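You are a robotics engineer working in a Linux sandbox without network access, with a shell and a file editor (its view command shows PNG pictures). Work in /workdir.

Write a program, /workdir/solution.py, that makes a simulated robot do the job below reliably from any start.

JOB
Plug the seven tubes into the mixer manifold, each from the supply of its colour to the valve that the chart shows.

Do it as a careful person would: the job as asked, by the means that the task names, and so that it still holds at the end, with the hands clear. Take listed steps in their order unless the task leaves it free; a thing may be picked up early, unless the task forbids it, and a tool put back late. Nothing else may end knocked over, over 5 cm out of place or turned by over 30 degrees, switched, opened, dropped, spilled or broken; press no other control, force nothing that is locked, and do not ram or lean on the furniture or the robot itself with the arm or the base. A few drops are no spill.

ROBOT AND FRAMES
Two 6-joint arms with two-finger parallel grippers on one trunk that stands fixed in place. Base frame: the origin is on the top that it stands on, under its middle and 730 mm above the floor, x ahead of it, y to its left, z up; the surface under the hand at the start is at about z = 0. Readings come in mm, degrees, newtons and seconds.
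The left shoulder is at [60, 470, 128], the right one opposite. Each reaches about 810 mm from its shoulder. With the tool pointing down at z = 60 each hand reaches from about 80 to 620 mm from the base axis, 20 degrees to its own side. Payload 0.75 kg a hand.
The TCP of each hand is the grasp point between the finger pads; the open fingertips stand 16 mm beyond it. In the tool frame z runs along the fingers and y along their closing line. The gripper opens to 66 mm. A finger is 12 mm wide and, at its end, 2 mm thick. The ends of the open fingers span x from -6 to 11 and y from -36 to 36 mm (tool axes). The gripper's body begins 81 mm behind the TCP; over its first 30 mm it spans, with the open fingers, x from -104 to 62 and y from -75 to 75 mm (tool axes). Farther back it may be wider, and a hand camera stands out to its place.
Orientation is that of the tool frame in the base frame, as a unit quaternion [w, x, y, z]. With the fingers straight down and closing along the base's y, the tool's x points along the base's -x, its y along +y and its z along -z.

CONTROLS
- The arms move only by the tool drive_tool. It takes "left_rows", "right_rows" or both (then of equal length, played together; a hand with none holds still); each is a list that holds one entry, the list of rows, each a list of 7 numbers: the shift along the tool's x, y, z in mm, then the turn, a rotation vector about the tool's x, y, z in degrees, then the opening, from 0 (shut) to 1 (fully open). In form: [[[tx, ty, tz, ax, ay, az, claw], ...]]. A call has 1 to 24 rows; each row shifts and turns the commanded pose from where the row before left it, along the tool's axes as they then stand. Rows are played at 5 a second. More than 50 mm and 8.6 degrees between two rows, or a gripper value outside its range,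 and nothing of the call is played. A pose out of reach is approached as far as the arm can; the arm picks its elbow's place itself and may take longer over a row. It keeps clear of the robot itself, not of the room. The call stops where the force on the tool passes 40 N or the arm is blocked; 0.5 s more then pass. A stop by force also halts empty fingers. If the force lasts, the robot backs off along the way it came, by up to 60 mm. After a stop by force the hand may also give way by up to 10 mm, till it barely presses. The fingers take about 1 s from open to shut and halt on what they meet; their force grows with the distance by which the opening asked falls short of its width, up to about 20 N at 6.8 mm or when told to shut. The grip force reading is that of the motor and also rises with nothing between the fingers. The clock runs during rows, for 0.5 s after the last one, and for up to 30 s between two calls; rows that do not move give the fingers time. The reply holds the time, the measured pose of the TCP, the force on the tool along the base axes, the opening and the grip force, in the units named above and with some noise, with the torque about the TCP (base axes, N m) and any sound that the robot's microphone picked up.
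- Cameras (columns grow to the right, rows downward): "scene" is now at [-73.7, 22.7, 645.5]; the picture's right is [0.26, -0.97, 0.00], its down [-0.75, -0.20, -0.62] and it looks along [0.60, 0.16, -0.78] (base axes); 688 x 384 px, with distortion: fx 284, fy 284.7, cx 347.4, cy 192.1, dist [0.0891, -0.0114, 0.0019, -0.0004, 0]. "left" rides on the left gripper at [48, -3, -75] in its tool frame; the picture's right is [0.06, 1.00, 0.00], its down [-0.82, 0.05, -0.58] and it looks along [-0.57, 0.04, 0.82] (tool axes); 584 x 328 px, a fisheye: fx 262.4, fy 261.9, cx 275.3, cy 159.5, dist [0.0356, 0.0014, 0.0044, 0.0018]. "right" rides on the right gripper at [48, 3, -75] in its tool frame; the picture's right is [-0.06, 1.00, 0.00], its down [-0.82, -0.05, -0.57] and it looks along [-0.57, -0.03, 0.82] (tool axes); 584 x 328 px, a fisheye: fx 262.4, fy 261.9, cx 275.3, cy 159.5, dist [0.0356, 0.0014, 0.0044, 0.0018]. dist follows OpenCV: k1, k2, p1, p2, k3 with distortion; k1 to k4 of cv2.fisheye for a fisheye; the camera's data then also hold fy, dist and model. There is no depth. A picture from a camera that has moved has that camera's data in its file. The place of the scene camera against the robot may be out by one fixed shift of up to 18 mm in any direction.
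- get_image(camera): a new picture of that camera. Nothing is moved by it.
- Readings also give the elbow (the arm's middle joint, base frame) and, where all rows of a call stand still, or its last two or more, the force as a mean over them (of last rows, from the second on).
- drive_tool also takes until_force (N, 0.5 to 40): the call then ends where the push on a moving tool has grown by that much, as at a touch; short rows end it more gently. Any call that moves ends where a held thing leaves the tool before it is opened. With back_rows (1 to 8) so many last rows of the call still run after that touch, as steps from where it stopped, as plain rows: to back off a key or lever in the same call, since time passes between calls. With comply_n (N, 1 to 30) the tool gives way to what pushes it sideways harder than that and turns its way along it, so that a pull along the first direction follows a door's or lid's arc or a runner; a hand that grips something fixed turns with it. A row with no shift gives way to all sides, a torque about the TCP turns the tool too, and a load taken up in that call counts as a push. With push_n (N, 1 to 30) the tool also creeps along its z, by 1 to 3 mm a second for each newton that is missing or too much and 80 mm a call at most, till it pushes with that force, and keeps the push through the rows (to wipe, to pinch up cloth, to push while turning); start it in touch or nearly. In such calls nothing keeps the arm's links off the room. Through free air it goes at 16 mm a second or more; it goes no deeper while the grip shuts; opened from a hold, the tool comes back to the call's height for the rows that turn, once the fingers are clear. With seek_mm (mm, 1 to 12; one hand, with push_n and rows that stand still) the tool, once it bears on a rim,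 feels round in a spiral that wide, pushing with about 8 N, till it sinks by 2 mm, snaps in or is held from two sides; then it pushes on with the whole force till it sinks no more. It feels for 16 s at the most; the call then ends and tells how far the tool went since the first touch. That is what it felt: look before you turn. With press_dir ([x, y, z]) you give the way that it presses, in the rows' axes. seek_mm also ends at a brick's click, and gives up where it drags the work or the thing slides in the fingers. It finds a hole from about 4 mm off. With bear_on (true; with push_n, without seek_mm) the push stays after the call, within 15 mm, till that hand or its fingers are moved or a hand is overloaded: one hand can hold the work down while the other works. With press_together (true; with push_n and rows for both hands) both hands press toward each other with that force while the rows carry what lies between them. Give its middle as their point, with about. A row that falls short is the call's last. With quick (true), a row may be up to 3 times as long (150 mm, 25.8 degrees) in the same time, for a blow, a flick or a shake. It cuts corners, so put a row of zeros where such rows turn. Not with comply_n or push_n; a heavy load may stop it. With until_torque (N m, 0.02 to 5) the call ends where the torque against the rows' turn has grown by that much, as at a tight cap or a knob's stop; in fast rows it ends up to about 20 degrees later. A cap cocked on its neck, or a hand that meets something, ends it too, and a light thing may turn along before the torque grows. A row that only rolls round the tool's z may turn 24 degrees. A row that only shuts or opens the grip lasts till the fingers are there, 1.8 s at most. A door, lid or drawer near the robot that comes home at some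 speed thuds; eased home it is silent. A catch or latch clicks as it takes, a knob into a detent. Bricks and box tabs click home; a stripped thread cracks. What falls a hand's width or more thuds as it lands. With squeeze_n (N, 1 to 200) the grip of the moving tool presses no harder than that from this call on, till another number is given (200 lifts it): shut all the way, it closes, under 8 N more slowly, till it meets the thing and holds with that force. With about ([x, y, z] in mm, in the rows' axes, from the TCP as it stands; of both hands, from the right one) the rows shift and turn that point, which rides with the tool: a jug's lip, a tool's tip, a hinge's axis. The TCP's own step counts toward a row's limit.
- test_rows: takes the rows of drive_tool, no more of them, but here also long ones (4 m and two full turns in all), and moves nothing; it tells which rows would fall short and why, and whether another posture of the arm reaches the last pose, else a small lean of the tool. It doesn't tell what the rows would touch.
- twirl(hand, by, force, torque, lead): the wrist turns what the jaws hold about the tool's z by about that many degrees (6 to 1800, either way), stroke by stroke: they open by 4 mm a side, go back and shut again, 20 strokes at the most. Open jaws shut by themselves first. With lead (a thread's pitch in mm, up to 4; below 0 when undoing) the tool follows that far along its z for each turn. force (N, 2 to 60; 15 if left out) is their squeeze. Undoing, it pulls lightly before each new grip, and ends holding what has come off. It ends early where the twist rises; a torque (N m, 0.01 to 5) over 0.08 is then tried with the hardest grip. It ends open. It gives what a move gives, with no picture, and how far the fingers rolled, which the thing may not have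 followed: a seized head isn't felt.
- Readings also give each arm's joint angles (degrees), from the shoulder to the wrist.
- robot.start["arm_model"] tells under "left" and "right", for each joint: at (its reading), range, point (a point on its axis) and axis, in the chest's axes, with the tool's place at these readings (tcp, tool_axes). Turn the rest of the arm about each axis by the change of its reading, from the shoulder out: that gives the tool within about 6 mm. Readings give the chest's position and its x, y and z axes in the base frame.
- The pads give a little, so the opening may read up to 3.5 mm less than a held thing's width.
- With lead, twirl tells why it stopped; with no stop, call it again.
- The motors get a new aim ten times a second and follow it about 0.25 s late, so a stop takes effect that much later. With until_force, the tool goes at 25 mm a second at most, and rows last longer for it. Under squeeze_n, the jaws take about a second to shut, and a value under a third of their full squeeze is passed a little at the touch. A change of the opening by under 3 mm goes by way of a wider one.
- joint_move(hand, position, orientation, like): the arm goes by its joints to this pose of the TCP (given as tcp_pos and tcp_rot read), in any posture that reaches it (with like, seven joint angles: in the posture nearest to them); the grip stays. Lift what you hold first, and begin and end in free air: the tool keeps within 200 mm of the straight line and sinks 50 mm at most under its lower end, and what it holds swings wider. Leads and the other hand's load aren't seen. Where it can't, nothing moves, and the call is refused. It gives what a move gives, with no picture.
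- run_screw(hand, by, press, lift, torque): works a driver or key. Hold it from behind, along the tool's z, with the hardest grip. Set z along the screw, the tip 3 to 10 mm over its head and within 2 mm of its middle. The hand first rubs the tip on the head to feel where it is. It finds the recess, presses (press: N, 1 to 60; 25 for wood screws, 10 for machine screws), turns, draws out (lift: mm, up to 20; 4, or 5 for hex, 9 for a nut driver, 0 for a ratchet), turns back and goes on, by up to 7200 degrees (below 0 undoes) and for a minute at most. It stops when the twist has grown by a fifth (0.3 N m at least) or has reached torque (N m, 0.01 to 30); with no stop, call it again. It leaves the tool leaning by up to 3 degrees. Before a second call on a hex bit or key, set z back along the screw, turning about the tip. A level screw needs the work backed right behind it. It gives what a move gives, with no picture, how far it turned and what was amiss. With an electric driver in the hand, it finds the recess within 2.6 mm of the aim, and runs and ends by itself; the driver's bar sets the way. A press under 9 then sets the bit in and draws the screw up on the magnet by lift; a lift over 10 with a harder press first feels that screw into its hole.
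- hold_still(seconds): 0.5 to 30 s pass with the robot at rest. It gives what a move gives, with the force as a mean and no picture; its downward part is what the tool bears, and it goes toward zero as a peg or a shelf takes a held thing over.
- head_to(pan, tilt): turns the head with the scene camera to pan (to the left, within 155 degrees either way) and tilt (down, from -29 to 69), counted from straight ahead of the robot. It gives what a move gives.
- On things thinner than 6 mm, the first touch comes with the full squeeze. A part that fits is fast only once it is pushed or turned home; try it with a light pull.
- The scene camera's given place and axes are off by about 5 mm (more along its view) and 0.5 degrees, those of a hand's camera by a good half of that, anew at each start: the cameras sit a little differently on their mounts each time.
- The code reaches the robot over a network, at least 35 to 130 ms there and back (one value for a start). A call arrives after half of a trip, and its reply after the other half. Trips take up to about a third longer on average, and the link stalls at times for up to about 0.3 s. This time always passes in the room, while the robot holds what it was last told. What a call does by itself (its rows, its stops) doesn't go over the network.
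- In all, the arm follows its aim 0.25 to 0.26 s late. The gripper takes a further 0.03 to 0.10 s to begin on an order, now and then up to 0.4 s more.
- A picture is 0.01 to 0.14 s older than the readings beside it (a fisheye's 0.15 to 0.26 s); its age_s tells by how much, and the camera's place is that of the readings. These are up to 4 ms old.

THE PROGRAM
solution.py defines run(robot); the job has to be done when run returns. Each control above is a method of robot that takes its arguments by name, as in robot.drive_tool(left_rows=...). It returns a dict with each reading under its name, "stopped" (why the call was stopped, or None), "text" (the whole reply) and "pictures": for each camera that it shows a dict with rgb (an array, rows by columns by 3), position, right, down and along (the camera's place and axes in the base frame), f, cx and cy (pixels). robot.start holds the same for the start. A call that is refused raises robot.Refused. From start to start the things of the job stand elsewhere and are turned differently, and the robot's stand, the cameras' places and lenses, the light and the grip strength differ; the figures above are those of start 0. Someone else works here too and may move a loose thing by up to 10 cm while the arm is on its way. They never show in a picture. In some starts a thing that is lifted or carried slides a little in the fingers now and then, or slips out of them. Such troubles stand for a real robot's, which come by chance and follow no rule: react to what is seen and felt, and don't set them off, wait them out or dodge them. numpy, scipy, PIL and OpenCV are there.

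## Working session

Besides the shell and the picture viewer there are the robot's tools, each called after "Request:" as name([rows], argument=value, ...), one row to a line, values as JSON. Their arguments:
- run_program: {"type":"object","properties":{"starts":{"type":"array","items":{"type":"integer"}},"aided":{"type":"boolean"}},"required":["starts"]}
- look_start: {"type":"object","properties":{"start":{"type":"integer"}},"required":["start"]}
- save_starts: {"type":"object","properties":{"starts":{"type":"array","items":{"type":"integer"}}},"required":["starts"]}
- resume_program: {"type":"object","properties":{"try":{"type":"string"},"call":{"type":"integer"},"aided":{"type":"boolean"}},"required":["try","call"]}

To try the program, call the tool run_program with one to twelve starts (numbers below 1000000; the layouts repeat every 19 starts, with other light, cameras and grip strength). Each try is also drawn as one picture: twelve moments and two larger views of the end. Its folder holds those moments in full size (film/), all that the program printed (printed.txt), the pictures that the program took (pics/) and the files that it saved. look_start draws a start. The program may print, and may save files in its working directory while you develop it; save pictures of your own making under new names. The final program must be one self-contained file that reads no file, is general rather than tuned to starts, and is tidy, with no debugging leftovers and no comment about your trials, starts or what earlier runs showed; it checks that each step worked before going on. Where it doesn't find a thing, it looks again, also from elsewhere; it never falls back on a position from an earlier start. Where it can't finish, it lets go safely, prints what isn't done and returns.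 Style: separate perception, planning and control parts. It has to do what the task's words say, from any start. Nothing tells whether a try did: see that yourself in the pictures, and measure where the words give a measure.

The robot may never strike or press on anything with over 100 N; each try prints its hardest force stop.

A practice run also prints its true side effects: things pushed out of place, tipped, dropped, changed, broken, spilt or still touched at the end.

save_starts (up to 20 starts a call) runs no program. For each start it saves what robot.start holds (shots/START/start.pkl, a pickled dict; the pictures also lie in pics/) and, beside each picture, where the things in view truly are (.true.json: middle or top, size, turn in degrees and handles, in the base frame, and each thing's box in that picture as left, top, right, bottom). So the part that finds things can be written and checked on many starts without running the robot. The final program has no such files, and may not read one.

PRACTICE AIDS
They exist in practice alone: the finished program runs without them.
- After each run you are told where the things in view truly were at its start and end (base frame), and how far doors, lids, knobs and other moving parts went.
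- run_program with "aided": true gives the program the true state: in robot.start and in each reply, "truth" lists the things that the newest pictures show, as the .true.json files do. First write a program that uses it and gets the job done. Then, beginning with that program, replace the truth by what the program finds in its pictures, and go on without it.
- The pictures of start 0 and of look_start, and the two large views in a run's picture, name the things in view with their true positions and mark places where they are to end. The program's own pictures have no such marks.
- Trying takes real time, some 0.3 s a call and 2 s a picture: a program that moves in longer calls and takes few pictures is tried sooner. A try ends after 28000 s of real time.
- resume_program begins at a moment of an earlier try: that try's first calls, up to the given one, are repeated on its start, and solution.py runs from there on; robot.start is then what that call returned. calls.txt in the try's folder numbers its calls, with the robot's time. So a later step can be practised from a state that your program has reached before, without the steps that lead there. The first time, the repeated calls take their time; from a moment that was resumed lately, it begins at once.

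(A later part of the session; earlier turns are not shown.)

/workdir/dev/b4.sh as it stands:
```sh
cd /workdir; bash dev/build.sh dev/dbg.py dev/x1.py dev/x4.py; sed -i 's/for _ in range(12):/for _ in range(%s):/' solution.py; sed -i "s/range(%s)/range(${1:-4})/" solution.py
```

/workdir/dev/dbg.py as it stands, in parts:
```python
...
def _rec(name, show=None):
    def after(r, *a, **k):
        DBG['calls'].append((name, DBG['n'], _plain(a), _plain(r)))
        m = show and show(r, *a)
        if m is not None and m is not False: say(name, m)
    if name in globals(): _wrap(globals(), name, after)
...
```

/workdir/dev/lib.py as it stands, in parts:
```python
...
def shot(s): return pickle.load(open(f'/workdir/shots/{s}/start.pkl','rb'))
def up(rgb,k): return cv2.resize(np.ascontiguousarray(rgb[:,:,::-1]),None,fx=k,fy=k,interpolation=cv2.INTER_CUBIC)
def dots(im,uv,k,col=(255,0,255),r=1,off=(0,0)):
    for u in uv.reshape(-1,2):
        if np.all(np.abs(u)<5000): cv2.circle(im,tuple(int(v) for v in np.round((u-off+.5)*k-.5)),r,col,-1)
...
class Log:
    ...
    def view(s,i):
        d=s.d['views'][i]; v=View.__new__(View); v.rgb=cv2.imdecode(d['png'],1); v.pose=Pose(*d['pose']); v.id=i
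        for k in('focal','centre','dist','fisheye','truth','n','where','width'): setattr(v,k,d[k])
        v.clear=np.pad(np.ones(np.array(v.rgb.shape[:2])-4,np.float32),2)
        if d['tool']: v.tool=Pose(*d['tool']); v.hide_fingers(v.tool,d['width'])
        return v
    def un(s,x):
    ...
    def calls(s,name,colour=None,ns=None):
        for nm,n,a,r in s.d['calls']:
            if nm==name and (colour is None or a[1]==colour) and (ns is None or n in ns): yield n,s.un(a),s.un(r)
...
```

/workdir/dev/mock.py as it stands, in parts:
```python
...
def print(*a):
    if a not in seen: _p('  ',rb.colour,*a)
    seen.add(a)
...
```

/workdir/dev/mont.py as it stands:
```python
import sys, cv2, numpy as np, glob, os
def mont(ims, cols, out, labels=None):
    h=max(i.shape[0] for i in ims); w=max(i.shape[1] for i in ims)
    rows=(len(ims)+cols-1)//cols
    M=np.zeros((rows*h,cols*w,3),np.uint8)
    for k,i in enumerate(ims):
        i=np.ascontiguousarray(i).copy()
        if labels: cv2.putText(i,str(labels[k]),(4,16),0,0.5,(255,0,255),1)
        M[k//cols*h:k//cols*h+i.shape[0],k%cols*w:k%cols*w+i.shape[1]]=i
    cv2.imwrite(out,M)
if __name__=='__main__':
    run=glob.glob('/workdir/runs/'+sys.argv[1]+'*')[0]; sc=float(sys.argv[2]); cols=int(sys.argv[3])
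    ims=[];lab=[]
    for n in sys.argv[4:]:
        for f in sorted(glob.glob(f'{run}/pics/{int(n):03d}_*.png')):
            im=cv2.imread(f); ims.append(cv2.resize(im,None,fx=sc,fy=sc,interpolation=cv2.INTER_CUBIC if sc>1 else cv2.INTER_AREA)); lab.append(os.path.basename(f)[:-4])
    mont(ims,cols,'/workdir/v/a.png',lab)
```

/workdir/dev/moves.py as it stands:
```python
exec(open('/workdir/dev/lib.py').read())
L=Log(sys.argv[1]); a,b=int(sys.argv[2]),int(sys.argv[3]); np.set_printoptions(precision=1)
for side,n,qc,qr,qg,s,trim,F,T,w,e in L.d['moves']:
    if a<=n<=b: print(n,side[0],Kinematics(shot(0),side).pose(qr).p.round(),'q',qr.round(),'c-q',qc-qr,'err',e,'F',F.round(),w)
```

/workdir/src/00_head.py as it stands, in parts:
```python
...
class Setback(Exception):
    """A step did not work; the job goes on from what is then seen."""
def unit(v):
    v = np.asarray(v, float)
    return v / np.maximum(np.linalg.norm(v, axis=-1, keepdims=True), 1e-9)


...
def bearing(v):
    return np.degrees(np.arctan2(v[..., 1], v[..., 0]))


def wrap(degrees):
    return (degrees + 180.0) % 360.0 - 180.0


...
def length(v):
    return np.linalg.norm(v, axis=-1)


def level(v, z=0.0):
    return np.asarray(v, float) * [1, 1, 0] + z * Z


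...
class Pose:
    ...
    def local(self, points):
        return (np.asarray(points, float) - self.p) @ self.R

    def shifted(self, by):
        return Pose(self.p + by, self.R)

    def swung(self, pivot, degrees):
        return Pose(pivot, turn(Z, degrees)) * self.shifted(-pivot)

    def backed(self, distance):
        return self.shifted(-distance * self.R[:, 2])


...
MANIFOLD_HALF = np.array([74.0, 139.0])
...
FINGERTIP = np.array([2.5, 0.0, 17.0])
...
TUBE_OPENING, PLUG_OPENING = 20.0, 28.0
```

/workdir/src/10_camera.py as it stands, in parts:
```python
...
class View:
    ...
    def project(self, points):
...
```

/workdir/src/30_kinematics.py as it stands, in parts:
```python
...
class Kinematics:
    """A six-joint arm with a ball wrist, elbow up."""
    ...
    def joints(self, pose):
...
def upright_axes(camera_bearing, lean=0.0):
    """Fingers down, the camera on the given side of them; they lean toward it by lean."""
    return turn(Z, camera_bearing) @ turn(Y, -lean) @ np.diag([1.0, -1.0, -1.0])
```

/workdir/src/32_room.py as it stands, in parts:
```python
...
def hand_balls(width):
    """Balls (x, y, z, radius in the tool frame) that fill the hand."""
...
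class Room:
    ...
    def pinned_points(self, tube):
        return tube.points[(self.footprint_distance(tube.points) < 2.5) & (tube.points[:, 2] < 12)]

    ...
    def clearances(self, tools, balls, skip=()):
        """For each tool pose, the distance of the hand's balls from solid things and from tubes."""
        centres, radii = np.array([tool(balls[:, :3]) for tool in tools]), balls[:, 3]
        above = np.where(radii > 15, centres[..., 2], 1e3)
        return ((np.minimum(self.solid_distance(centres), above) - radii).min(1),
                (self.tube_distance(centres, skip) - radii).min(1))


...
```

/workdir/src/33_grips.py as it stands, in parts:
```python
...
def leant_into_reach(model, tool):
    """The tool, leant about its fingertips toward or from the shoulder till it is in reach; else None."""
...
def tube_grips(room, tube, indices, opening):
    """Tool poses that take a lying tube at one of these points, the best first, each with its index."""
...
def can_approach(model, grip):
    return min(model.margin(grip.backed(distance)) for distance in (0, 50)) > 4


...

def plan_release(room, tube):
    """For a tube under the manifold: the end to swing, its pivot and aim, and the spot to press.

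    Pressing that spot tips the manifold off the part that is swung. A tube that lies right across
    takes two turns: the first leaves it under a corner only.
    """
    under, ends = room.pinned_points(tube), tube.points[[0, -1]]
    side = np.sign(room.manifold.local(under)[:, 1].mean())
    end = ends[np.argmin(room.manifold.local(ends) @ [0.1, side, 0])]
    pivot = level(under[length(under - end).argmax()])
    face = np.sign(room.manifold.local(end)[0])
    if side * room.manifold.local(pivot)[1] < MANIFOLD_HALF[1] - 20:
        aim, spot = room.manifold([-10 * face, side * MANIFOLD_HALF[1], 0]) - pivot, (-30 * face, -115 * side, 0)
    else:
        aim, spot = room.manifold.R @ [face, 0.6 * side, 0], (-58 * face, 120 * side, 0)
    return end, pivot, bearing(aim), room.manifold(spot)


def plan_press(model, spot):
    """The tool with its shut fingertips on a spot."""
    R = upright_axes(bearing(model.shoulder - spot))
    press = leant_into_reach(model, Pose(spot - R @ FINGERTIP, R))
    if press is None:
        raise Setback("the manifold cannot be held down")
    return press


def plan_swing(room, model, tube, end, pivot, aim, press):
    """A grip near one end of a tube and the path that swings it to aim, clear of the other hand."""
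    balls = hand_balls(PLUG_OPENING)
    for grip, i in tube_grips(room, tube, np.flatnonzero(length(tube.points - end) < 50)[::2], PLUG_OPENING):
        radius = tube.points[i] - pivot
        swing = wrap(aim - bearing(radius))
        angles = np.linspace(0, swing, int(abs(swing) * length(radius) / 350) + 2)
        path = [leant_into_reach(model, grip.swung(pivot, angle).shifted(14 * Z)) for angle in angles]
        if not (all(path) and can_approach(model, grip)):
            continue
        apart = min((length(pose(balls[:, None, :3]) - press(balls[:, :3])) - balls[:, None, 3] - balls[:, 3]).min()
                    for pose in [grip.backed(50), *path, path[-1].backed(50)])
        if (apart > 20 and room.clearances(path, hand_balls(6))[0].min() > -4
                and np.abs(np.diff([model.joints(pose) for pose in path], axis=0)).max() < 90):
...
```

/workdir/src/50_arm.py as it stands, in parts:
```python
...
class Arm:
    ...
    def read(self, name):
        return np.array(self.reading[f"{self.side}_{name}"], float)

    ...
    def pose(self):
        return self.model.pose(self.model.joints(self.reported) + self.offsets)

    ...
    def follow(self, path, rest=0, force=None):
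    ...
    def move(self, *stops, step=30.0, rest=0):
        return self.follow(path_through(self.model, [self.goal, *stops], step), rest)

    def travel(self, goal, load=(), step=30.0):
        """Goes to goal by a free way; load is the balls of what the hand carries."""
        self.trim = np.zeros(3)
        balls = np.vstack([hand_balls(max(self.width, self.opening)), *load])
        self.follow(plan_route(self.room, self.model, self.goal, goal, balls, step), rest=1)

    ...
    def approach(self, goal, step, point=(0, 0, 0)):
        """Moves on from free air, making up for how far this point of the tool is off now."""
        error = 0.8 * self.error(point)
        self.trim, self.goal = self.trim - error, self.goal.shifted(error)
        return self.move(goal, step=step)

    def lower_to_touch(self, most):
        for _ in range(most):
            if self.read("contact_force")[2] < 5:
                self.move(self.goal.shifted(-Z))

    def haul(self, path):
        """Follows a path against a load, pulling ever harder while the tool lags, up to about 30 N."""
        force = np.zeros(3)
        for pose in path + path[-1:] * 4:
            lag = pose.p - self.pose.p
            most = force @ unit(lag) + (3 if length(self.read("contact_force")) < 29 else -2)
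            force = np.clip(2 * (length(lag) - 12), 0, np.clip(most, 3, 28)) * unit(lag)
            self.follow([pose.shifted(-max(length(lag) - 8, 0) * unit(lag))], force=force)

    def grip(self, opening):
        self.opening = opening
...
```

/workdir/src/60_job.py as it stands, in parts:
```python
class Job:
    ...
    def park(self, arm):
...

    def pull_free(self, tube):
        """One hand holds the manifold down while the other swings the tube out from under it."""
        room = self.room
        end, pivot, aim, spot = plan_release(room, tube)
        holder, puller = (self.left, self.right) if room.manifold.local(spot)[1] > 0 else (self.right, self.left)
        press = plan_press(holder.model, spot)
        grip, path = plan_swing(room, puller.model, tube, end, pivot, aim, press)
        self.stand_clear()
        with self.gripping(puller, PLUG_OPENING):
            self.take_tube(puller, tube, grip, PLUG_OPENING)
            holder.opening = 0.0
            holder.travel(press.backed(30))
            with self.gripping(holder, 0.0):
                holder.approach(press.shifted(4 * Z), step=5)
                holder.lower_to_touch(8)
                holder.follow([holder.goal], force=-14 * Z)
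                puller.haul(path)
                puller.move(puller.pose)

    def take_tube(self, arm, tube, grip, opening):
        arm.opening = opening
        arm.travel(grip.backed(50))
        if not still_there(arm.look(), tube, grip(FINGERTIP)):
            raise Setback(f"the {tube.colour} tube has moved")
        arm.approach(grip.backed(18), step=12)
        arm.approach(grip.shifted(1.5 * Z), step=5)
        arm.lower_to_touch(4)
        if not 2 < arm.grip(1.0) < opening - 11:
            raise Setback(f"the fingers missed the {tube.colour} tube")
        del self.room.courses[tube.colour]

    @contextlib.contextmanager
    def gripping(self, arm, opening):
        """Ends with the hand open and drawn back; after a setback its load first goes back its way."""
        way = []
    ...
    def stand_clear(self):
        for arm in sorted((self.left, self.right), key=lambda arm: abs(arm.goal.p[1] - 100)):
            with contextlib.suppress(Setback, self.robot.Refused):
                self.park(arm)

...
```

View /workdir/v/a.png

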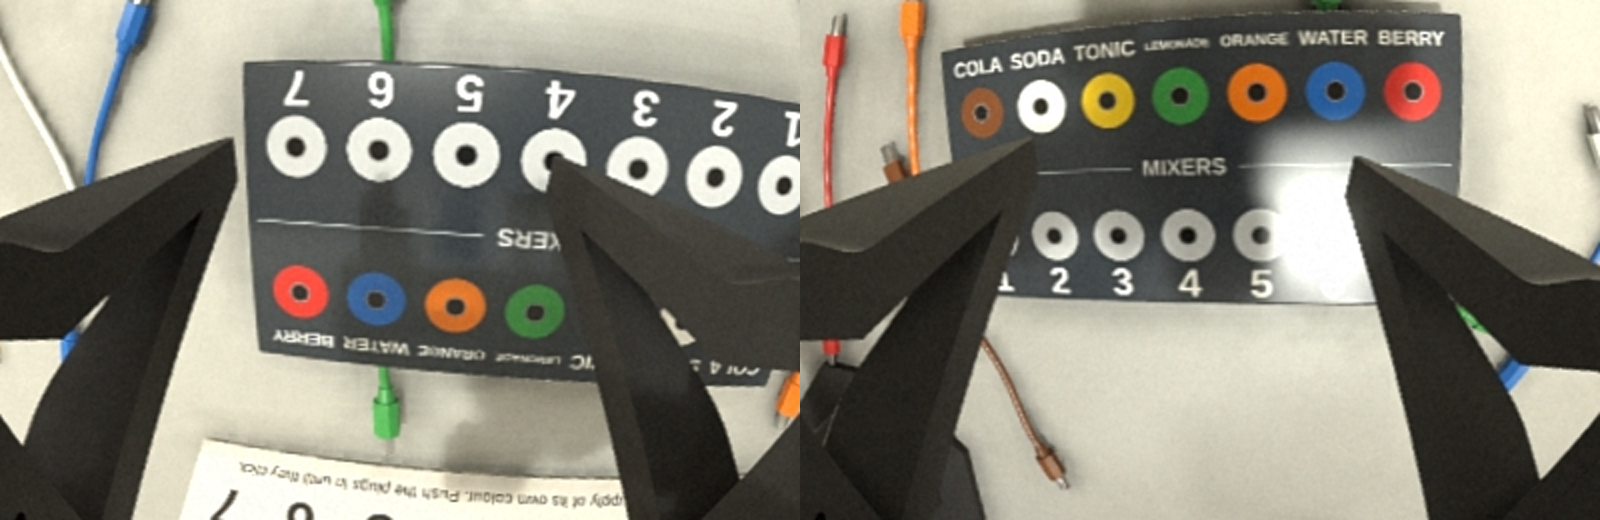

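```bash
cd /workdir && cat src/13_tubes.py; grep -n "def plan_pull" -A42 keep/src_025/33_grips.py
```

```text
# ---- Loose tubes ----

@dataclass
class Tube:
    """Points every 2 mm from plug to plug, and how well each was seen."""
    colour: str
    points: np.ndarray
    seen: np.ndarray

    def direction(self, i):
        return unit(self.points[min(i + 7, len(self.points) - 1)] - self.points[max(i - 7, 0)])

    @property
    def frame(self):
        a, b = self.points[[0, -1]]
        return Pose(level(self.points.mean(0)), turn(Z, bearing(b - a)))


def straightest_run(points, weights):
    """The frame of the tube-long strip that holds the most of these table points."""
    best, frame = 0.0, None
    for angle in range(-90, 90, 3):
        R = turn(Z, angle)
        local = (points @ R)[:, :2]
        corner = local.min(0) - 12
        cells = np.round((local - corner) / 4).astype(int)
        found = np.zeros(cells.max(0) + 4)
        np.maximum.at(found, tuple(cells.T), weights)
        found = ndimage.maximum_filter1d(found, 5, axis=1) + 0.2 * found
        runs = ndimage.uniform_filter1d(found, 65, axis=0, mode="constant")
        if runs.max() > best:
            middle = corner + 4 * np.array(np.unravel_index(runs.argmax(), runs.shape))
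            best, frame = runs.max(), Pose(R @ np.append(middle, 0), R)
    return frame


def tube_tint(view, colour, manifold, chart):
    """The colour's picture without what is printed on the chart and the manifold."""
    def rectangle(pose, xs, ys):
        corners = [(xs[i], ys[j], 0) for i, j in ((0, 0), (0, 1), (1, 1), (1, 0), (0, 0))]
        return pose(np.concatenate([np.linspace(a, b, 12) for a, b in zip(corners, corners[1:])]))

    margin = 4 if view.fisheye else 14
    outlines = [rectangle(chart, (8 - margin, CHART_LENGTH), np.add(CHART_SIDES, (-margin, margin)))]
    outlines += list(manifold(SOCKETS[SUPPLY, :, None] + (RING_RADIUS + margin / 2) * heading(np.arange(0, 360, 30))))
    if colour == "white":
        outlines.append(rectangle(manifold, *np.outer(MANIFOLD_HALF + margin, (-1, 1))))
    tint = view.tints[colour].copy()
    for outline in outlines:
        cv2.fillPoly(tint, [np.clip(view.project(outline), -1e4, 1e4).astype(np.int32)], 0)
    return blur(tint, 1.5 if view.fisheye else 0.5)


def trace_tube(views, colour, frame, manifold, chart):
    """Follows a tube near the x axis of frame; two views or more also give its height."""
    heights = np.arange(3, 52, 2.0) if len(views) > 1 else [5.0]
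    cells = frame(np.stack(np.meshgrid(np.arange(-200, 201, 2.0), np.arange(-45, 46, 1.0), heights,
                                       indexing="ij"), -1))
    tints = [tube_tint(view, colour, manifold, chart) for view in views]

    def evidence(points):
        seen = np.array([view.sees(points) for view in views])
        tint = np.array([view.at(tint, points) for view, tint in zip(views, tints)])
        return np.where(seen, tint, 1).min(0) * np.sqrt(seen.mean(0))

    gains = evidence(cells) - 0.002 * cells[..., 2]
    bend = -np.hypot(*np.meshgrid([0.1, 0, 0.1], [0.06, 0, 0.06]))
    for i in range(1, len(gains)):
        gains[i] += ndimage.grey_dilation(gains[i - 1], structure=bend, mode="nearest")
    places = np.stack(np.indices(gains.shape[1:]), -1)
    path, cost = [], 0
    for gain, slab in zip(gains[::-1], cells[::-1]):
        place = np.unravel_index((gain - cost).argmax(), gain.shape)
        path.append(slab[place])
        jump = np.abs(places - place)
        cost = length(jump * [0.06, 0.1]) + 1e3 * (jump.max(-1) > 1)
    path = ndimage.gaussian_filter1d(np.array(path[::-1]), 3, axis=0, mode="nearest")
    along = np.append(0, np.cumsum(length(np.diff(path, axis=0))))
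    path = np.column_stack([np.interp(np.arange(0, along[-1], 2.0), along, c) for c in path.T])

    seen = evidence(path)
    broad = np.minimum(*(evidence(path + side * frame.R[:, 1]) for side in (-4.5, 4.5)))
    count = int(PLUG_SPACING / 2)
    total = np.append(0, np.cumsum(np.minimum(seen, 0.5)))
    plugs = ndimage.uniform_filter1d(broad, 11)
    first = max(range(6, len(path) - count - 7),
                key=lambda i: total[i + count + 6] - total[i - 5] + 8 * (plugs[i] + plugs[i + count]))
    part = slice(first, first + count + 1)
    return Tube(colour, path[part], seen[part]) if np.mean(seen[part] > 0.2) > 0.2 else None


def find_tube(view, colour, manifold, chart):
    grid = level_grid((-20, 780), (-420, 630), 5.0, 2.0).reshape(-1, 3)
    tint = view.at(tube_tint(view, colour, manifold, chart) * view.clear, grid)
    marked = tint > 0.15
    if marked.sum() < 30:
        return None
    return trace_tube([view], colour, straightest_run(grid[marked], tint[marked]), manifold, chart)


def still_there(view, tube, spot):
    """Whether a close picture shows the tube near spot where it was traced."""
    points = tube.points[(length(tube.points - spot) < 35) & view.sees(tube.points) & (tube.seen > 0.1)]
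    return np.sum(view.at(cv2.dilate(view.tints[tube.colour], np.ones((11, 11))), points) > 0.25) > 0.5 * len(points)
122:def plan_pull(room, model, tube, holder):
123-    """For a pinned tube: where to press the manifold, a grip, and a path that draws the tube out.
124-
125-    The gripped end is swung round till it points away from the manifold, so that the other plug
126-    can slide along its side, and is drawn upward at a slant, which takes weight off the tube.
127-    """
128-    under = room.pinned_points(tube)
129-    away = unit(level(under.mean(0) - room.manifold.p))
130-    draw = 30 - room.footprint_distance(under).min()
131-    far_side = np.clip(-150 * away @ room.manifold.R[:, :2], 12 - MANIFOLD_HALF, MANIFOLD_HALF - 12)
132-    R = upright_axes(180)
133-    press = leant_into_reach(holder, Pose(room.manifold(np.append(far_side, 0)) - R @ FINGERTIP, R))
134-    for grip, i in tube_grips(room, tube, off_middle=45):
135-        pivot = level(under[length(under - grip.p).argmax()])
136-        radius = level(tube.points[i] - pivot)
137-        swing = wrap(bearing(away) - bearing(radius))
138-        path = [grip.swung(pivot, part * swing).shifted((20 + 0.25 * part * length(radius)) * Z)
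139-                for part in np.linspace(0, 1, 36)]
140-        path += [path[-1].shifted(far * unit(away + Z)) for far in np.arange(4, draw, 4)]
141-        path = [leant_into_reach(model, pose) for pose in path]
142-        if (press and all(path) and can_approach(model, grip) and room.clearances(path, hand_balls(6))[0].min() > -2
143-                and np.abs(np.diff([model.joints(pose) for pose in path], axis=0)).max() < 90):
144-            return press, grip, path
145-    raise Setback(f"the {tube.colour} tube cannot be drawn from under the manifold")
146-
147-
148-def lies_on(upper, lower):
149-    """Whether the first tube crosses on top of the second."""
150-    a, b = tube_balls(upper.points), tube_balls(lower.points)
151-    overlap = a[:, None, 3] + b[:, 3] - 2 - length(a[:, None, :2] - b[:, :2])
152-    i, j = np.nonzero(overlap > max(0, overlap.max() - 2))
153-    if not len(i):
154-        return False
155-    seen = [np.append(tube.seen, np.repeat(tube.seen[[0, -1]], 4)) for tube in (upper, lower)]
156-    return np.mean(np.clip(a[i, 2] - b[j, 2], -6, 6) / 12 + seen[0][i] - seen[1][j]) > 0
157-
158-
159-def plan_hanging_grip(room, model, colour, plug, supply):
160-    """The side from which the hand can best take a hanging plug; None if there is none."""
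161-    pin, options = plug.R[:, 2], []
162-    for roll in range(-90, 91, 15):
163-        side = turn(pin, roll) @ (unit(level(plug.p - supply.p)) + Z)
164-        grip = Pose(plug.p, plug_axes(pin, side)) * AIR_GRIP
```

```bash
cd /workdir && python3 dev/moves.py 028_start33 82 121 | cut -c1-170 | awk 'NR<17 || NR>27'; grep -n "SETBACK" runs/028_start33/printed.txt | cut -c1-250; sed -n '111,118p' runs/028_start33/calls.txt | cut -c1-200
```

```text
82 l [273. 479. 332.] q [ -2. -24.  94.  -0. 110.  -7.] c-q [-0.4 -0.3  0.3 -0.2  0.5 -0.5] err [-2.5 -2.5  2.7] F [2. 0. 1.] 66.0
83 l [448.  66.  67.] q [46. 49. 44. -1. 88. 68.] c-q [-0.2 -0.2 -0.2  0.5 -0.   0.1] err [-1.7 -0.9 -2.1] F [-6.  6. -1.] 27.9
85 l [452.  68.  37.] q [46. 50. 48. -1. 83. 68.] c-q [-0.2 -0.3  1.1  0.6 -0.8 -0.3] err [1.8 0.9 0.3] F [ 2. -1.  1.] 27.9
86 l [452.  67.  20.] q [46. 51. 50. -1. 81. 68.] c-q [ 0.1 -0.3  1.2  0.6 -0.7  0.3] err [1.9 0.6 0.1] F [ 0. -1.  2.] 27.9
87 l [451.  67.  19.] q [46. 51. 50. -1. 81. 68.] c-q [-0.  -0.4  1.3  0.7 -0.9  0.1] err [ 1.2  0.1 -0.1] F [ 1. -1.  2.] 27.9
88 l [451.  67.  17.] q [46. 51. 50. -1. 81. 68.] c-q [ 0.  -0.6  1.5  0.6 -0.9  0.1] err [ 1.3  0.  -1. ] F [ 2. -1.  1.] 27.9
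89 l [452.  67.  17.] q [46. 51. 50. -1. 80. 68.] c-q [-0.  -0.4  1.3  0.6 -0.7  0.1] err [ 1.4 -0.1 -0.5] F [ 1. -1.  6.] 27.9
90 l [452.  66.  17.] q [46. 51. 50. -1. 80. 68.] c-q [-0.  -0.5  1.4  0.6 -0.7  0.1] err [ 1.5 -0.9 -0.6] F [ 2. -3.  5.] 12.4
91 r [278.  59.  75.] q [68. 41. 57. -1. 73. -2.] c-q [ 0.2 -0.1 -1.2  0.8  0.2 -0. ] err [ 0.7 -4.3 -7.2] F [-2. -4. -0.] 0.0
92 r [281.  69.  57.] q [68. 44. 55. -1. 71. -2.] c-q [ 0.3 -0.2 -0.9  0.7 -0.   0.2] err [ 1.8  0.9 -0.5] F [-3. -6.  0.] 0.0
93 r [281.  69.  54.] q [68. 44. 55. -1. 71. -2.] c-q [ 0.3 -0.3 -0.   0.7 -0.1  0.2] err [ 1.7  0.6 -1.6] F [0. 1. 2.] 0.0
94 r [281.  69.  54.] q [68. 45. 55. -1. 71. -2.] c-q [ 0.3 -0.4  0.4  0.7 -0.5  0.2] err [ 1.7  0.7 -1.1] F [-1. -3.  3.] 0.0
95 r [281.  69.  54.] q [68. 45. 55. -1. 71. -2.] c-q [ 0.3 -0.3  0.4  0.7 -0.4  0.2] err [ 1.9  1.  -0.2] F [-1. -1.  3.] 0.0
96 r [281.  69.  52.] q [68. 45. 55. -1. 71. -2.] c-q [ 0.3 -0.2  0.1  0.7 -0.2  0.2] err [ 1.6  0.5 -1. ] F [1. 1. 8.] 0.0
97 r [281.  69.  52.] q [68. 45. 55. -2. 71. -1.] c-q [0.2 1.4 1.2 0.9 0.2 0.1] err [ 1.5  0.6 -1.1] F [ 0. -2. 18.] 0.0
98 l [451.  66.  20.] q [46. 51. 49. -1. 82. 68.] c-q [-0.  -2.5  0.1  0.4 -0.1 -0. ] err [ 0.   0.1 -4.1] F [-1. -1. -4.] 12.4
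110 l [447.  23.  27.] q [50. 50. 50. -1. 72. 10.] c-q [ 0.3 -0.8  0.2  0.7 -0.9  0.3] err [ 0.7  4.8 -5.6] F [-8. 10. -1.] 12.4
111 l [447.  23.  27.] q [50. 50. 50. -1. 73. 10.] c-q [ 0.2 -0.8  0.2  0.7 -0.9  0.3] err [ 0.7  4.7 -5.6] F [-7.  9. -1.] 12.4
112 l [446.  24.  28.] q [50. 50. 49. -1. 74.  9.] c-q [-0.1 -0.2  0.2  0.2 -0.6  0.5] err [-0.3  1.1  0.9] F [-6.  6.  3.] 10.8
113 r [280.  69.  52.] q [68. 45. 55. -2. 71. -1.] c-q [0.2 1.4 1.3 1.  0.1 0. ] err [ 1.4  0.6 -1.1] F [-1. -1. 18.] 0.0
116 l [448.  24.  24.] q [50. 51. 48. -2. 74. 10.] c-q [-0.1 -0.8  0.8  0.7 -0.8  0.1] err [ 1.3  1.5 -2.6] F [-5.  6. -1.] 27.6
117 l [443.  31.  69.] q [49. 47. 48. -2. 79. 10.] c-q [ 0.1 -2.1 -0.4  0.8  0.2  0. ] err [ 1.5  2.7 -7.3] F [ 1. -1. -2.] 27.6
118 r [ 189. -332.  301.] q [ 48. -30. 104.  -1. 106.  45.] c-q [ 0.1 -0.7 -0.7  0.1  0.2  0.6] err [-2.2 -1.2  0.4] F [ 0.  0. -2.] 0.0
119 l [272. 479. 333.] q [ -2. -24.  94.  -0. 110.  -7.] c-q [-0.2 -0.  -0.6  0.   0.4 -0.2] err [-4.  -2.2  3.4] F [ 0. -0. -2.] 27.6
39:[115 194] SETBACK ['gripping', 'move', 'follow', 'play'] the right arm fell short: out of reach [49.5 50.5  0.  48.5 -1.2 73.9  9.2]
111 190.3 s drive_tool
112 191.1 s drive_tool
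113 192.1 s drive_tool
114 193.4 s drive_tool
115 194.2 s joint_move
116 195.6 s drive_tool
117 197.2 s drive_tool
118 201.3 s drive_tool
```

```bash
cd /workdir && python3 - <<'E'
exec(open('/workdir/dev/lib.py').read())
L=Log('028_start46')
for n,a,r in L.calls('trace_tube','green'):
    if len(a[0])==2: break
V=a[0]+[L.view(a[0][1].id+1)]
ims=[]
for v in V:
    im=up(v.rgb,1.35); dots(im,v.project(r.points[::3]),1.35); dots(im,v.project(np.array([[210,115,20.],[450,115,17.]])),1.35,(0,0,255),3); ims.append(im); print(v.pose.p)
cv2.imwrite('v/a.png',np.vstack([np.hstack(ims[:2]),np.hstack([ims[2],0*ims[2]])]))
print(np.c_[r.points,r.seen][[0,4,8,12,16,20,-25,-21,-17,-13,-9,-5,-1]])
E
cat src/10_camera.py | sed -n 1,113p
```

```text
[264.74 157.81 258.37]
[263.54  68.24 258.27]
[126.31 109.88  96.63]
[[224.47 113.64   8.19   1.  ]
 [231.63 114.1   11.68   0.99]
 [239.5  114.61  12.88   0.93]
 [247.48 114.88  12.56   0.91]
 [255.2  114.84  10.55   0.91]
 [262.43 114.75   7.13   0.27]
 [407.71 110.97  15.43   0.  ]
 [413.97 110.81  20.37   0.  ]
 [421.6  110.75  22.07   0.56]
 [429.16 110.95  19.53   0.82]
 [436.72 111.58  17.     0.91]
 [444.47 112.16  15.12   0.93]
 [451.96 112.3   12.38   0.99]]


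# ======================================================================================
# Perception
# ======================================================================================

def sample(image, uv):
    """Bilinear image values at pixel positions of any shape."""
    flat = uv.reshape(-1, 2).astype(np.float32)
    count = len(flat)
    grid = np.resize(flat, (-(-count // 1024), 1024, 2))
    values = cv2.remap(image, grid, None, cv2.INTER_LINEAR)
    return values.reshape((-1,) + image.shape[2:])[:count].reshape(uv.shape[:-1] + image.shape[2:])


def blur(image, sigma):
    return cv2.GaussianBlur(image.astype(np.float32), (0, 0), sigma)


class View:
    """A picture with the model of its camera."""

    def __init__(self, picture):
        self.rgb = np.asarray(picture["rgb"], np.uint8)
        u, _, vt = np.linalg.svd(np.array([picture[k] for k in ("right", "down", "along")], float).T)
        self.pose = Pose(np.array(picture["position"], float), u @ vt)
        self.focal = np.array([picture["f"], picture.get("fy", picture["f"])], float)
        self.centre = np.array([picture["cx"], picture["cy"]], float)
        self.dist = np.resize(np.append(picture.get("dist", []), np.zeros(5)), 5)
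        self.fisheye = picture.get("model") == "fisheye"
        self.clear = np.pad(np.ones(np.array(self.rgb.shape[:2]) - 4, np.float32), 2)

    def project(self, points):
        x, y, z = np.moveaxis(self.pose.local(points), -1, 0)
        d = self.dist
        if self.fisheye:
            r = np.hypot(x, y) + 1e-9
            t = np.arctan2(r, z)
            t2 = t * t
            k = t * (1 + t2 * (d[0] + t2 * (d[1] + t2 * (d[2] + t2 * d[3])))) / r
            a, b = x * k, y * k
        else:
            z = np.maximum(z, 0.5 * np.hypot(x, y))
            x, y = x / z, y / z
            r2 = x * x + y * y
            k = 1 + r2 * (d[0] + r2 * (d[1] + r2 * d[4]))
            a = x * k + 2 * d[2] * x * y + d[3] * (r2 + 2 * x * x)
            b = y * k + d[2] * (r2 + 2 * y * y) + 2 * d[3] * x * y
        return np.stack([a, b], -1) * self.focal + self.centre

    def hide_fingers(self, tool, width):
        corners = np.array(FINGER_OUTLINE + FINGER_OUTLINE[:1]) + width / 2 * Y
        outline = np.concatenate([np.linspace(a, b, 8) for a, b in zip(corners, corners[1:])])
        for side in (1, -1):
            polygon = [np.round(self.project(tool(outline * [1, side, 1]))).astype(np.int32)]
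            cv2.fillPoly(self.clear, polygon, 0)
            cv2.polylines(self.clear, polygon, True, 0, 7)
        rows, columns = np.indices(self.clear.shape)
        self.clear[np.hypot(columns - self.centre[0], rows - self.centre[1]) > 1.15 * self.focal[0]] = 0

    def riding(self, mount):
        """The same picture with the tool frame as its frame and nothing hidden."""
        view = copy.copy(self)
        view.balanced, view.tints = self.balanced, self.tints
        view.pose, view.clear = mount, np.ones_like(self.clear)
        return view

    def sees(self, points):
        return sample(self.clear, self.project(points)) > 0.99

    def at(self, image, points):
        return sample(image, self.project(points))

    @cached_property
    def balanced(self):
        """The picture without its colour cast, scaled so that the table nearby is about 1."""
        rgb = blur(self.rgb, 0.6)
        pixels = rgb[(self.clear > 0) & (rgb.min(-1) > 40) & (rgb.max(-1) < 250)]
        rgb /= np.median(pixels / pixels.mean(-1, keepdims=True), axis=0)
        value = rgb.max(-1)
        typical = np.percentile(value[self.clear > 0], 75)
        table = (np.ptp(rgb, axis=-1) < 0.12 * value) & (value > 0.55 * typical) & (self.clear > 0)
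        light = (blur(value * table, 14) + 0.02 * typical) / (blur(table, 14) + 0.02)
        return (rgb / light[..., None]).astype(np.float32)

    @cached_property
    def tints(self):
        """For each colour, a picture of how much each pixel looks like it (0 to 1)."""
        hue, saturation, value = cv2.split(cv2.cvtColor(self.balanced, cv2.COLOR_RGB2HSV))
        chroma = saturation * value
        spans = {"red": (-15, 9), "orange": (14, 32), "yellow": (40, 60), "green": (100, 160), "blue": (200, 235)}
        tints = {name: ramp(np.abs(wrap(hue - (a + b) / 2)), (b - a) / 2 + 6, (b - a) / 2)
                 * ramp(saturation, 0.06, 0.45) * ramp(chroma, 0.04, 0.1) for name, (a, b) in spans.items()}
        tints["blue"] *= ramp(chroma, 0.13, 0.25)

        # Brown has the hue of orange and brass that of yellow; both are duller.
        vivid = ramp(value + 0.7 * chroma, 1.0, 1.2)
        if self.fisheye:
            vivid = np.maximum(vivid, ramp(saturation, 0.63, 0.72) * ramp(chroma, 0.2, 0.35))
        orange, yellow = (cv2.dilate(blur(vivid * (tints[name] > 0.3), 0.6), np.ones((5, 5)))
                          for name in ("orange", "yellow"))
        tints["brown"] = np.minimum(tints["orange"] * (1.2 if self.fisheye else 3), 1) * (1 - orange)
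        tints["orange"] *= orange
        tints["yellow"] *= 0.2 + 0.8 * yellow

        around = cv2.morphologyEx(blur(value, 1), cv2.MORPH_OPEN, np.ones((41, 41) if self.fisheye else (9, 9)))
        tints["white"] = ramp(value - np.maximum(around, 0.95), 0.06, 0.25) * ramp(saturation, 0.2, 0.1)
        return tints


def level_grid(x_range, y_range, z, step):
    xs, ys = np.meshgrid(np.arange(*x_range, step), np.arange(*y_range, step), indexing="ij")
    return np.stack([xs, ys, np.full(xs.shape, z)], -1).astype(float)
```

View /workdir/v/a.png

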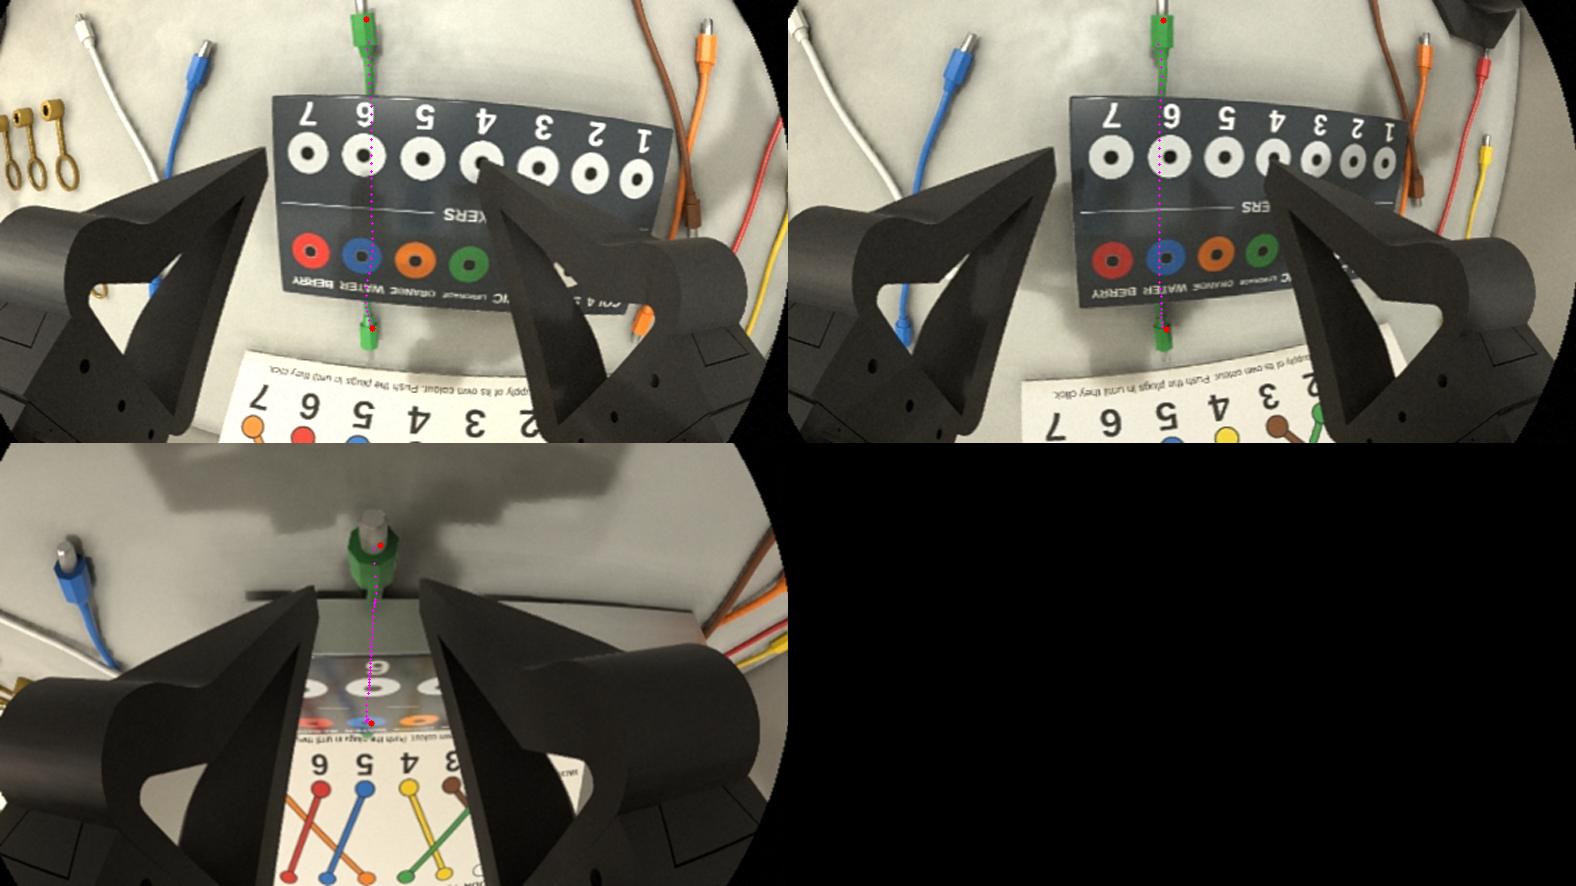

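```bash
cd /workdir && python3 - <<'E'
import re
p='src/33_grips.py'; s=open(p).read()
a=s.index('def plan_release'); b=s.index('def lies_on')
s=s[:a]+'''def plan_release(room, tube):
    """The swings that leave a tube under the manifold's edge only: two if it lies right across.

    Each is the end to take, its pivot, the bearing to swing it to and a spot on the manifold;
    pressing there holds the manifold and tips it off the part that is swung.
    """
    manifold, (depth, half) = room.manifold, MANIFOLD_HALF
    under, ends = manifold.local(room.pinned_points(tube)), manifold.local(tube.points[[0, -1]])
    side = np.sign(under[:, 1].mean())
    end, other = ends[np.argsort(ends @ [0.1, side, 0])]
    pivot, face = under[length(under - end).argmax()], np.sign(end[0])
    swings = []
    if side * pivot[1] < half - 20:
        swings.append((end, pivot, (0.45 * face, side, 0), ((16 - depth) * face, 20 * side, 0)))
        end, pivot, face = other, (0, side * half, pivot[2]), -face
    swings.append((end, pivot, (face, 0.6 * side, 0), ((16 - depth) * face, (half - 19) * side, 0)))
    return [(manifold(end), level(manifold(pivot)), bearing(manifold.R @ aim), manifold(spot))
            for end, pivot, aim, spot in swings]


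def plan_press(model, spot):
    """The tool with its shut fingertips on a spot, or None."""
    R = upright_axes(bearing(spot - model.shoulder) - 30, 10)
    return leant_into_reach(model, Pose(spot - R @ FINGERTIP, R))


def plan_swing(room, model, tube, end, pivot, aim, press):
    """A grip near one end of a tube and a low path that swings it to aim, clear of the other hand."""
    balls = hand_balls(PLUG_OPENING)
    for grip, i in tube_grips(room, tube, np.flatnonzero(length(tube.points - end) < 30), PLUG_OPENING):
        height, radius = grip(FINGERTIP)[2], tube.points[i] - pivot
        swing = wrap(aim - bearing(radius))
        angles = np.linspace(0, swing, int(abs(swing) * length(radius) / 350) + 2)
        path = [leant_into_reach(model, grip.swung(pivot, angle).shifted((4 - height) * Z)) for angle in angles]
        if not (all(path) and can_approach(model, grip)):
            continue
        crowded = press and any(
            (length(pose(balls[:, None, :3]) - press(balls[:, :3])) < balls[:, None, 3] + balls[:, 3] + 20).any()
            for pose in [grip.backed(50), *path])
        if (not crowded and room.clearances(path, hand_balls(6))[0].min() > 2
                and np.abs(np.diff([model.joints(pose) for pose in path], axis=0)).max() < 90):
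            return grip.shifted(min(height, 4) * Z), path
    raise Setback(f"the {tube.colour} tube cannot be drawn from under the manifold")


def plan_draw(room, model, start, pivot):
    """A path steeply up from pivot: the tube then lifts the edge that lies on it and slips out."""
    up, free = unit(unit(level(pivot - room.manifold.p)) + 2 * Z), length(start(FINGERTIP) - pivot)
    path = [leant_into_reach(model, Pose(pivot + far * up - start.R @ FINGERTIP, start.R))
            for far in np.arange(max(free - 30, 45), free + 80, 8)]
    return [pose for pose in path if pose] or [start]


'''+s[b:]
open(p,'w').write(s)
p='src/60_job.py'; s=open(p).read()
a=s.index('    def pull_free'); b=s.index('    def take_tube')
s=s[:a]+'''    def pull_free(self, tube):
        """Swings a tube out to the edge of the manifold that lies on it, and lifts it out there."""
        room = self.room
        swings = plan_release(room, tube)
        while swings:
            end, pivot, aim, spot = swings.pop(0)
            holder, puller = (self.left, self.right) if swings and end[1] < 150 else (self.right, self.left)
            press = plan_press(holder.model, spot)
            grip, path = plan_swing(room, puller.model, tube, end, pivot, aim, press)
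            self.stand_clear()
            with self.gripping(puller, PLUG_OPENING):
                self.take_tube(puller, tube, grip, PLUG_OPENING)
                with self.pressing(holder, press) if press else contextlib.nullcontext():
                    puller.haul(path)
                if not swings:
                    draw = plan_draw(room, puller.model, path[-1], pivot)
                    puller.move(path[-1].shifted(45 * Z), draw[0], step=10)
                    puller.haul(draw)
                    puller.move(path[-1].shifted(45 * Z), path[-1].shifted(5 * Z), step=10)

    @contextlib.contextmanager
    def pressing(self, arm, press):
        arm.opening = 0.0
        arm.travel(press.backed(30))
        try:
            arm.approach(press.shifted(4 * Z), step=5)
            arm.lower_to_touch(8)
            arm.follow([arm.goal], force=-12 * Z)
            yield
        finally:
            arm.move(press.backed(30), step=10)
            self.park(arm)

'''+s[b:]
s=s.replace("del self.room.courses[tube.colour]","self.room.courses.pop(tube.colour, None)")
open(p,'w').write(s)
p='src/50_arm.py'; s=open(p).read()
s=s.replace('''unit(lag))], force=force)
''','''unit(lag))], force=force)
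        self.move(self.pose)
''')
open(p,'w').write(s)
p='dev/dbg.py'; s=open(p).read()
s=re.sub(r"_rec\('plan_release'.*\n","_rec('plan_release', lambda r, room, t: '%s %s M %s %.0f' % (t.colour, ' '.join(str(np.round(x)) for w in r for x in w), room.manifold.p, bearing(room.manifold.R[:, 0])))\n",s)
open(p,'w').write(s)
E
cat > dev/t17.py <<'E'
exec(open('/workdir/dev/lib.py').read())
K={s:Kinematics(shot(0),s) for s in('left','right')}
cases=[]
for d in sorted(glob.glob('/workdir/runs/02[0-9]_*')):
    try: L=Log(os.path.basename(d))
    except Exception: continue
    for nm,n,a,r in L.d['calls']:
        if nm in('plan_pull','plan_release'):
            a=L.un(a); cases.append((L.name,a[0],[x for x in a if isinstance(x,Tube)][0])); break
for name,room,tube in cases:
  swings=plan_release(room,tube)
  while swings:
    end,pivot,aim,spot=swings.pop(0)
    h,p=('left','right') if swings and end[1]<150 else ('right','left')
    press=plan_press(K[h],spot)
    print(name,*room.manifold.local([end,pivot]).round()[:,:2],end=' ')
    try:
        g,path=plan_swing(room,K[p],tube,end,pivot,aim,press)
        print(h,press and K[h].joints(press).round(),'grip',room.manifold.local(g(FINGERTIP)).round()[:2],'z %.1f'%g(FINGERTIP)[2],g.R[:,2],'end',room.manifold.local(path[-1](FINGERTIP)).round()[:2],len(path),end=' ')
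        if not swings: d=plan_draw(room,K[p],path[-1],pivot); print(len(d),d[-1].p.round(),end='')
        print()
    except Setback as e: print('  ',e)
E
python3 dev/t17.py; bash dev/b4.sh 4
```

```text
021_start14 [ 124. -108.] [  68. -141.] right [  70.   44.   57.   -6.   71. -146.] grip [ 119. -111.] z 0.0 [ 0.  0. -1.] end [ 119. -172.] 12 12 [425. -10. 134.]
021_start8 [-114.  -80.] [ 72. -75.] left [ 38.  19.  99.   7.  53. 144.] grip [-103.  -79.] z 8.8 [ 0.5   0.03 -0.87] end [  -0. -234.] 34 
021_start8 [116. -72.] [   0. -139.] right [  70.   47.   51.   -6.   74. -147.] grip [102. -73.] z 15.0 [ 0.  0. -1.] end [ 104. -201.] 24 14 [338. -30. 192.]
022_start14 [ 123. -109.] [  68. -141.] right [  70.   44.   57.   -6.   71. -146.] grip [ 121. -110.] z 0.0 [ 0.  0. -1.] end [ 121. -173.] 12 13 [426. -13. 141.]
022_start8 [-115.  -80.] [ 71. -75.] left [ 38.  19.  99.   7.  53. 144.] grip [-104.  -79.] z 9.8 [ 0.5   0.04 -0.87] end [  -1. -234.] 34 
022_start8 [115. -73.] [   0. -139.] right [  70.   46.   51.   -6.   74. -147.] grip [101. -74.] z 10.6 [ 0.  0. -1.] end [ 103. -201.] 24 14 [339. -29. 191.]
023_start27 [-115.  -79.] [ 72. -75.] left [ 38.  19.  99.   7.  53. 144.] grip [-103.  -78.] z 11.8 [ 0.5   0.04 -0.87] end [   0. -235.] 34 
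023_start27 [114. -72.] [   0. -139.] right [  70.   46.   52.   -6.   74. -147.] grip [103. -73.] z 17.6 [ 0.  0. -1.] end [ 105. -202.] 24 14 [339. -31. 193.]
023_start8 [-114.  -80.] [ 73. -75.] left [ 38.  19.  99.   7.  53. 144.] grip [-103.  -79.] z 9.9 [ 0.5   0.04 -0.87] end [   1. -236.] 34 
023_start8 [115. -72.] [   0. -139.] right [  70.   46.   52.   -6.   74. -147.] grip [102. -73.] z 11.3 [ 0.  0. -1.] end [ 104. -201.] 24 14 [338. -30. 191.]
024_start8 [-114.  -80.] [ 76. -75.] left [ 39.  19.  99.   7.  53. 144.] grip [-105.  -79.] z 9.2 [ 0.5   0.03 -0.87] end [   2. -239.] 35 
024_start8 [117. -72.] [   0. -139.] right [  70.   45.   55.   -6.   72. -147.] grip [104. -73.] z 10.1 [ 0.  0. -1.] end [ 105. -202.] 24 14 [329. -35. 193.]
025_start33 [ 122. -109.] [  67. -141.] right [  70.   44.   57.   -6.   71. -146.] grip [ 119. -111.] z 0.0 [ 0.  0. -1.] end [ 118. -172.] 12 12 [425.  -9. 134.]
025_start46 [-113.  -80.] [ 71. -75.] left [ 39.  19.  99.   7.  53. 144.] grip [-104.  -79.] z 10.3 [ 0.5   0.03 -0.87] end [  -1. -235.] 34 
025_start46 [115. -71.] [   0. -139.] right [  70.   45.   55.   -6.   72. -147.] grip [103. -73.] z 11.1 [ 0.  0. -1.] end [ 105. -202.] 24 14 [329. -35. 193.]
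026_start46 [-114.  -80.] [ 72. -75.] left [ 39.  19.  99.   7.  53. 144.] grip [-104.  -79.] z 9.0 [ 0.5   0.03 -0.87] end [  -0. -236.] 34 
026_start46 [116. -72.] [   0. -139.] right [  70.   45.   55.   -6.   72. -147.] grip [103. -73.] z 10.9 [ 0.  0. -1.] end [ 105. -202.] 24 14 [329. -35. 192.]
027_start33 [ 122. -108.] [  69. -141.] right [  70.   44.   57.   -6.   71. -146.] grip [ 122. -108.] z 0.0 [ 0.  0. -1.] end [ 123. -174.] 13 13 [427. -13. 141.]
027_start46 [-114.  -80.] [ 70. -75.] left [ 39.  19.  99.   7.  53. 144.] grip [-104.  -79.] z 5.0 [ 0.5   0.03 -0.87] end [  -1. -234.] 34 
027_start46 [116. -72.] [   0. -139.] right [  70.   45.   55.   -6.   72. -147.] grip [102. -73.] z 10.0 [ 0.  0. -1.] end [ 104. -201.] 24 14 [329. -34. 191.]
028_start33 [ 124. -108.] [  68. -141.] right [  70.   44.   57.   -6.   71. -146.] grip [ 121. -110.] z 0.0 [ 0.  0. -1.] end [ 120. -173.] 12 13 [426. -12. 141.]
028_start46 [-112.  -80.] [ 67. -74.] left [ 39.  19.  99.   7.  53. 144.] grip [-104.  -79.] z 11.2 [ 0.5   0.03 -0.87] end [  -3. -231.] 33 
028_start46 [116. -72.] [   0. -139.] right [  70.   45.   55.   -6.   72. -147.] grip [102. -73.] z 13.5 [ 0.  0. -1.] end [ 105. -202.] 24 14 [328. -35. 192.]
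1861 solution.py
```

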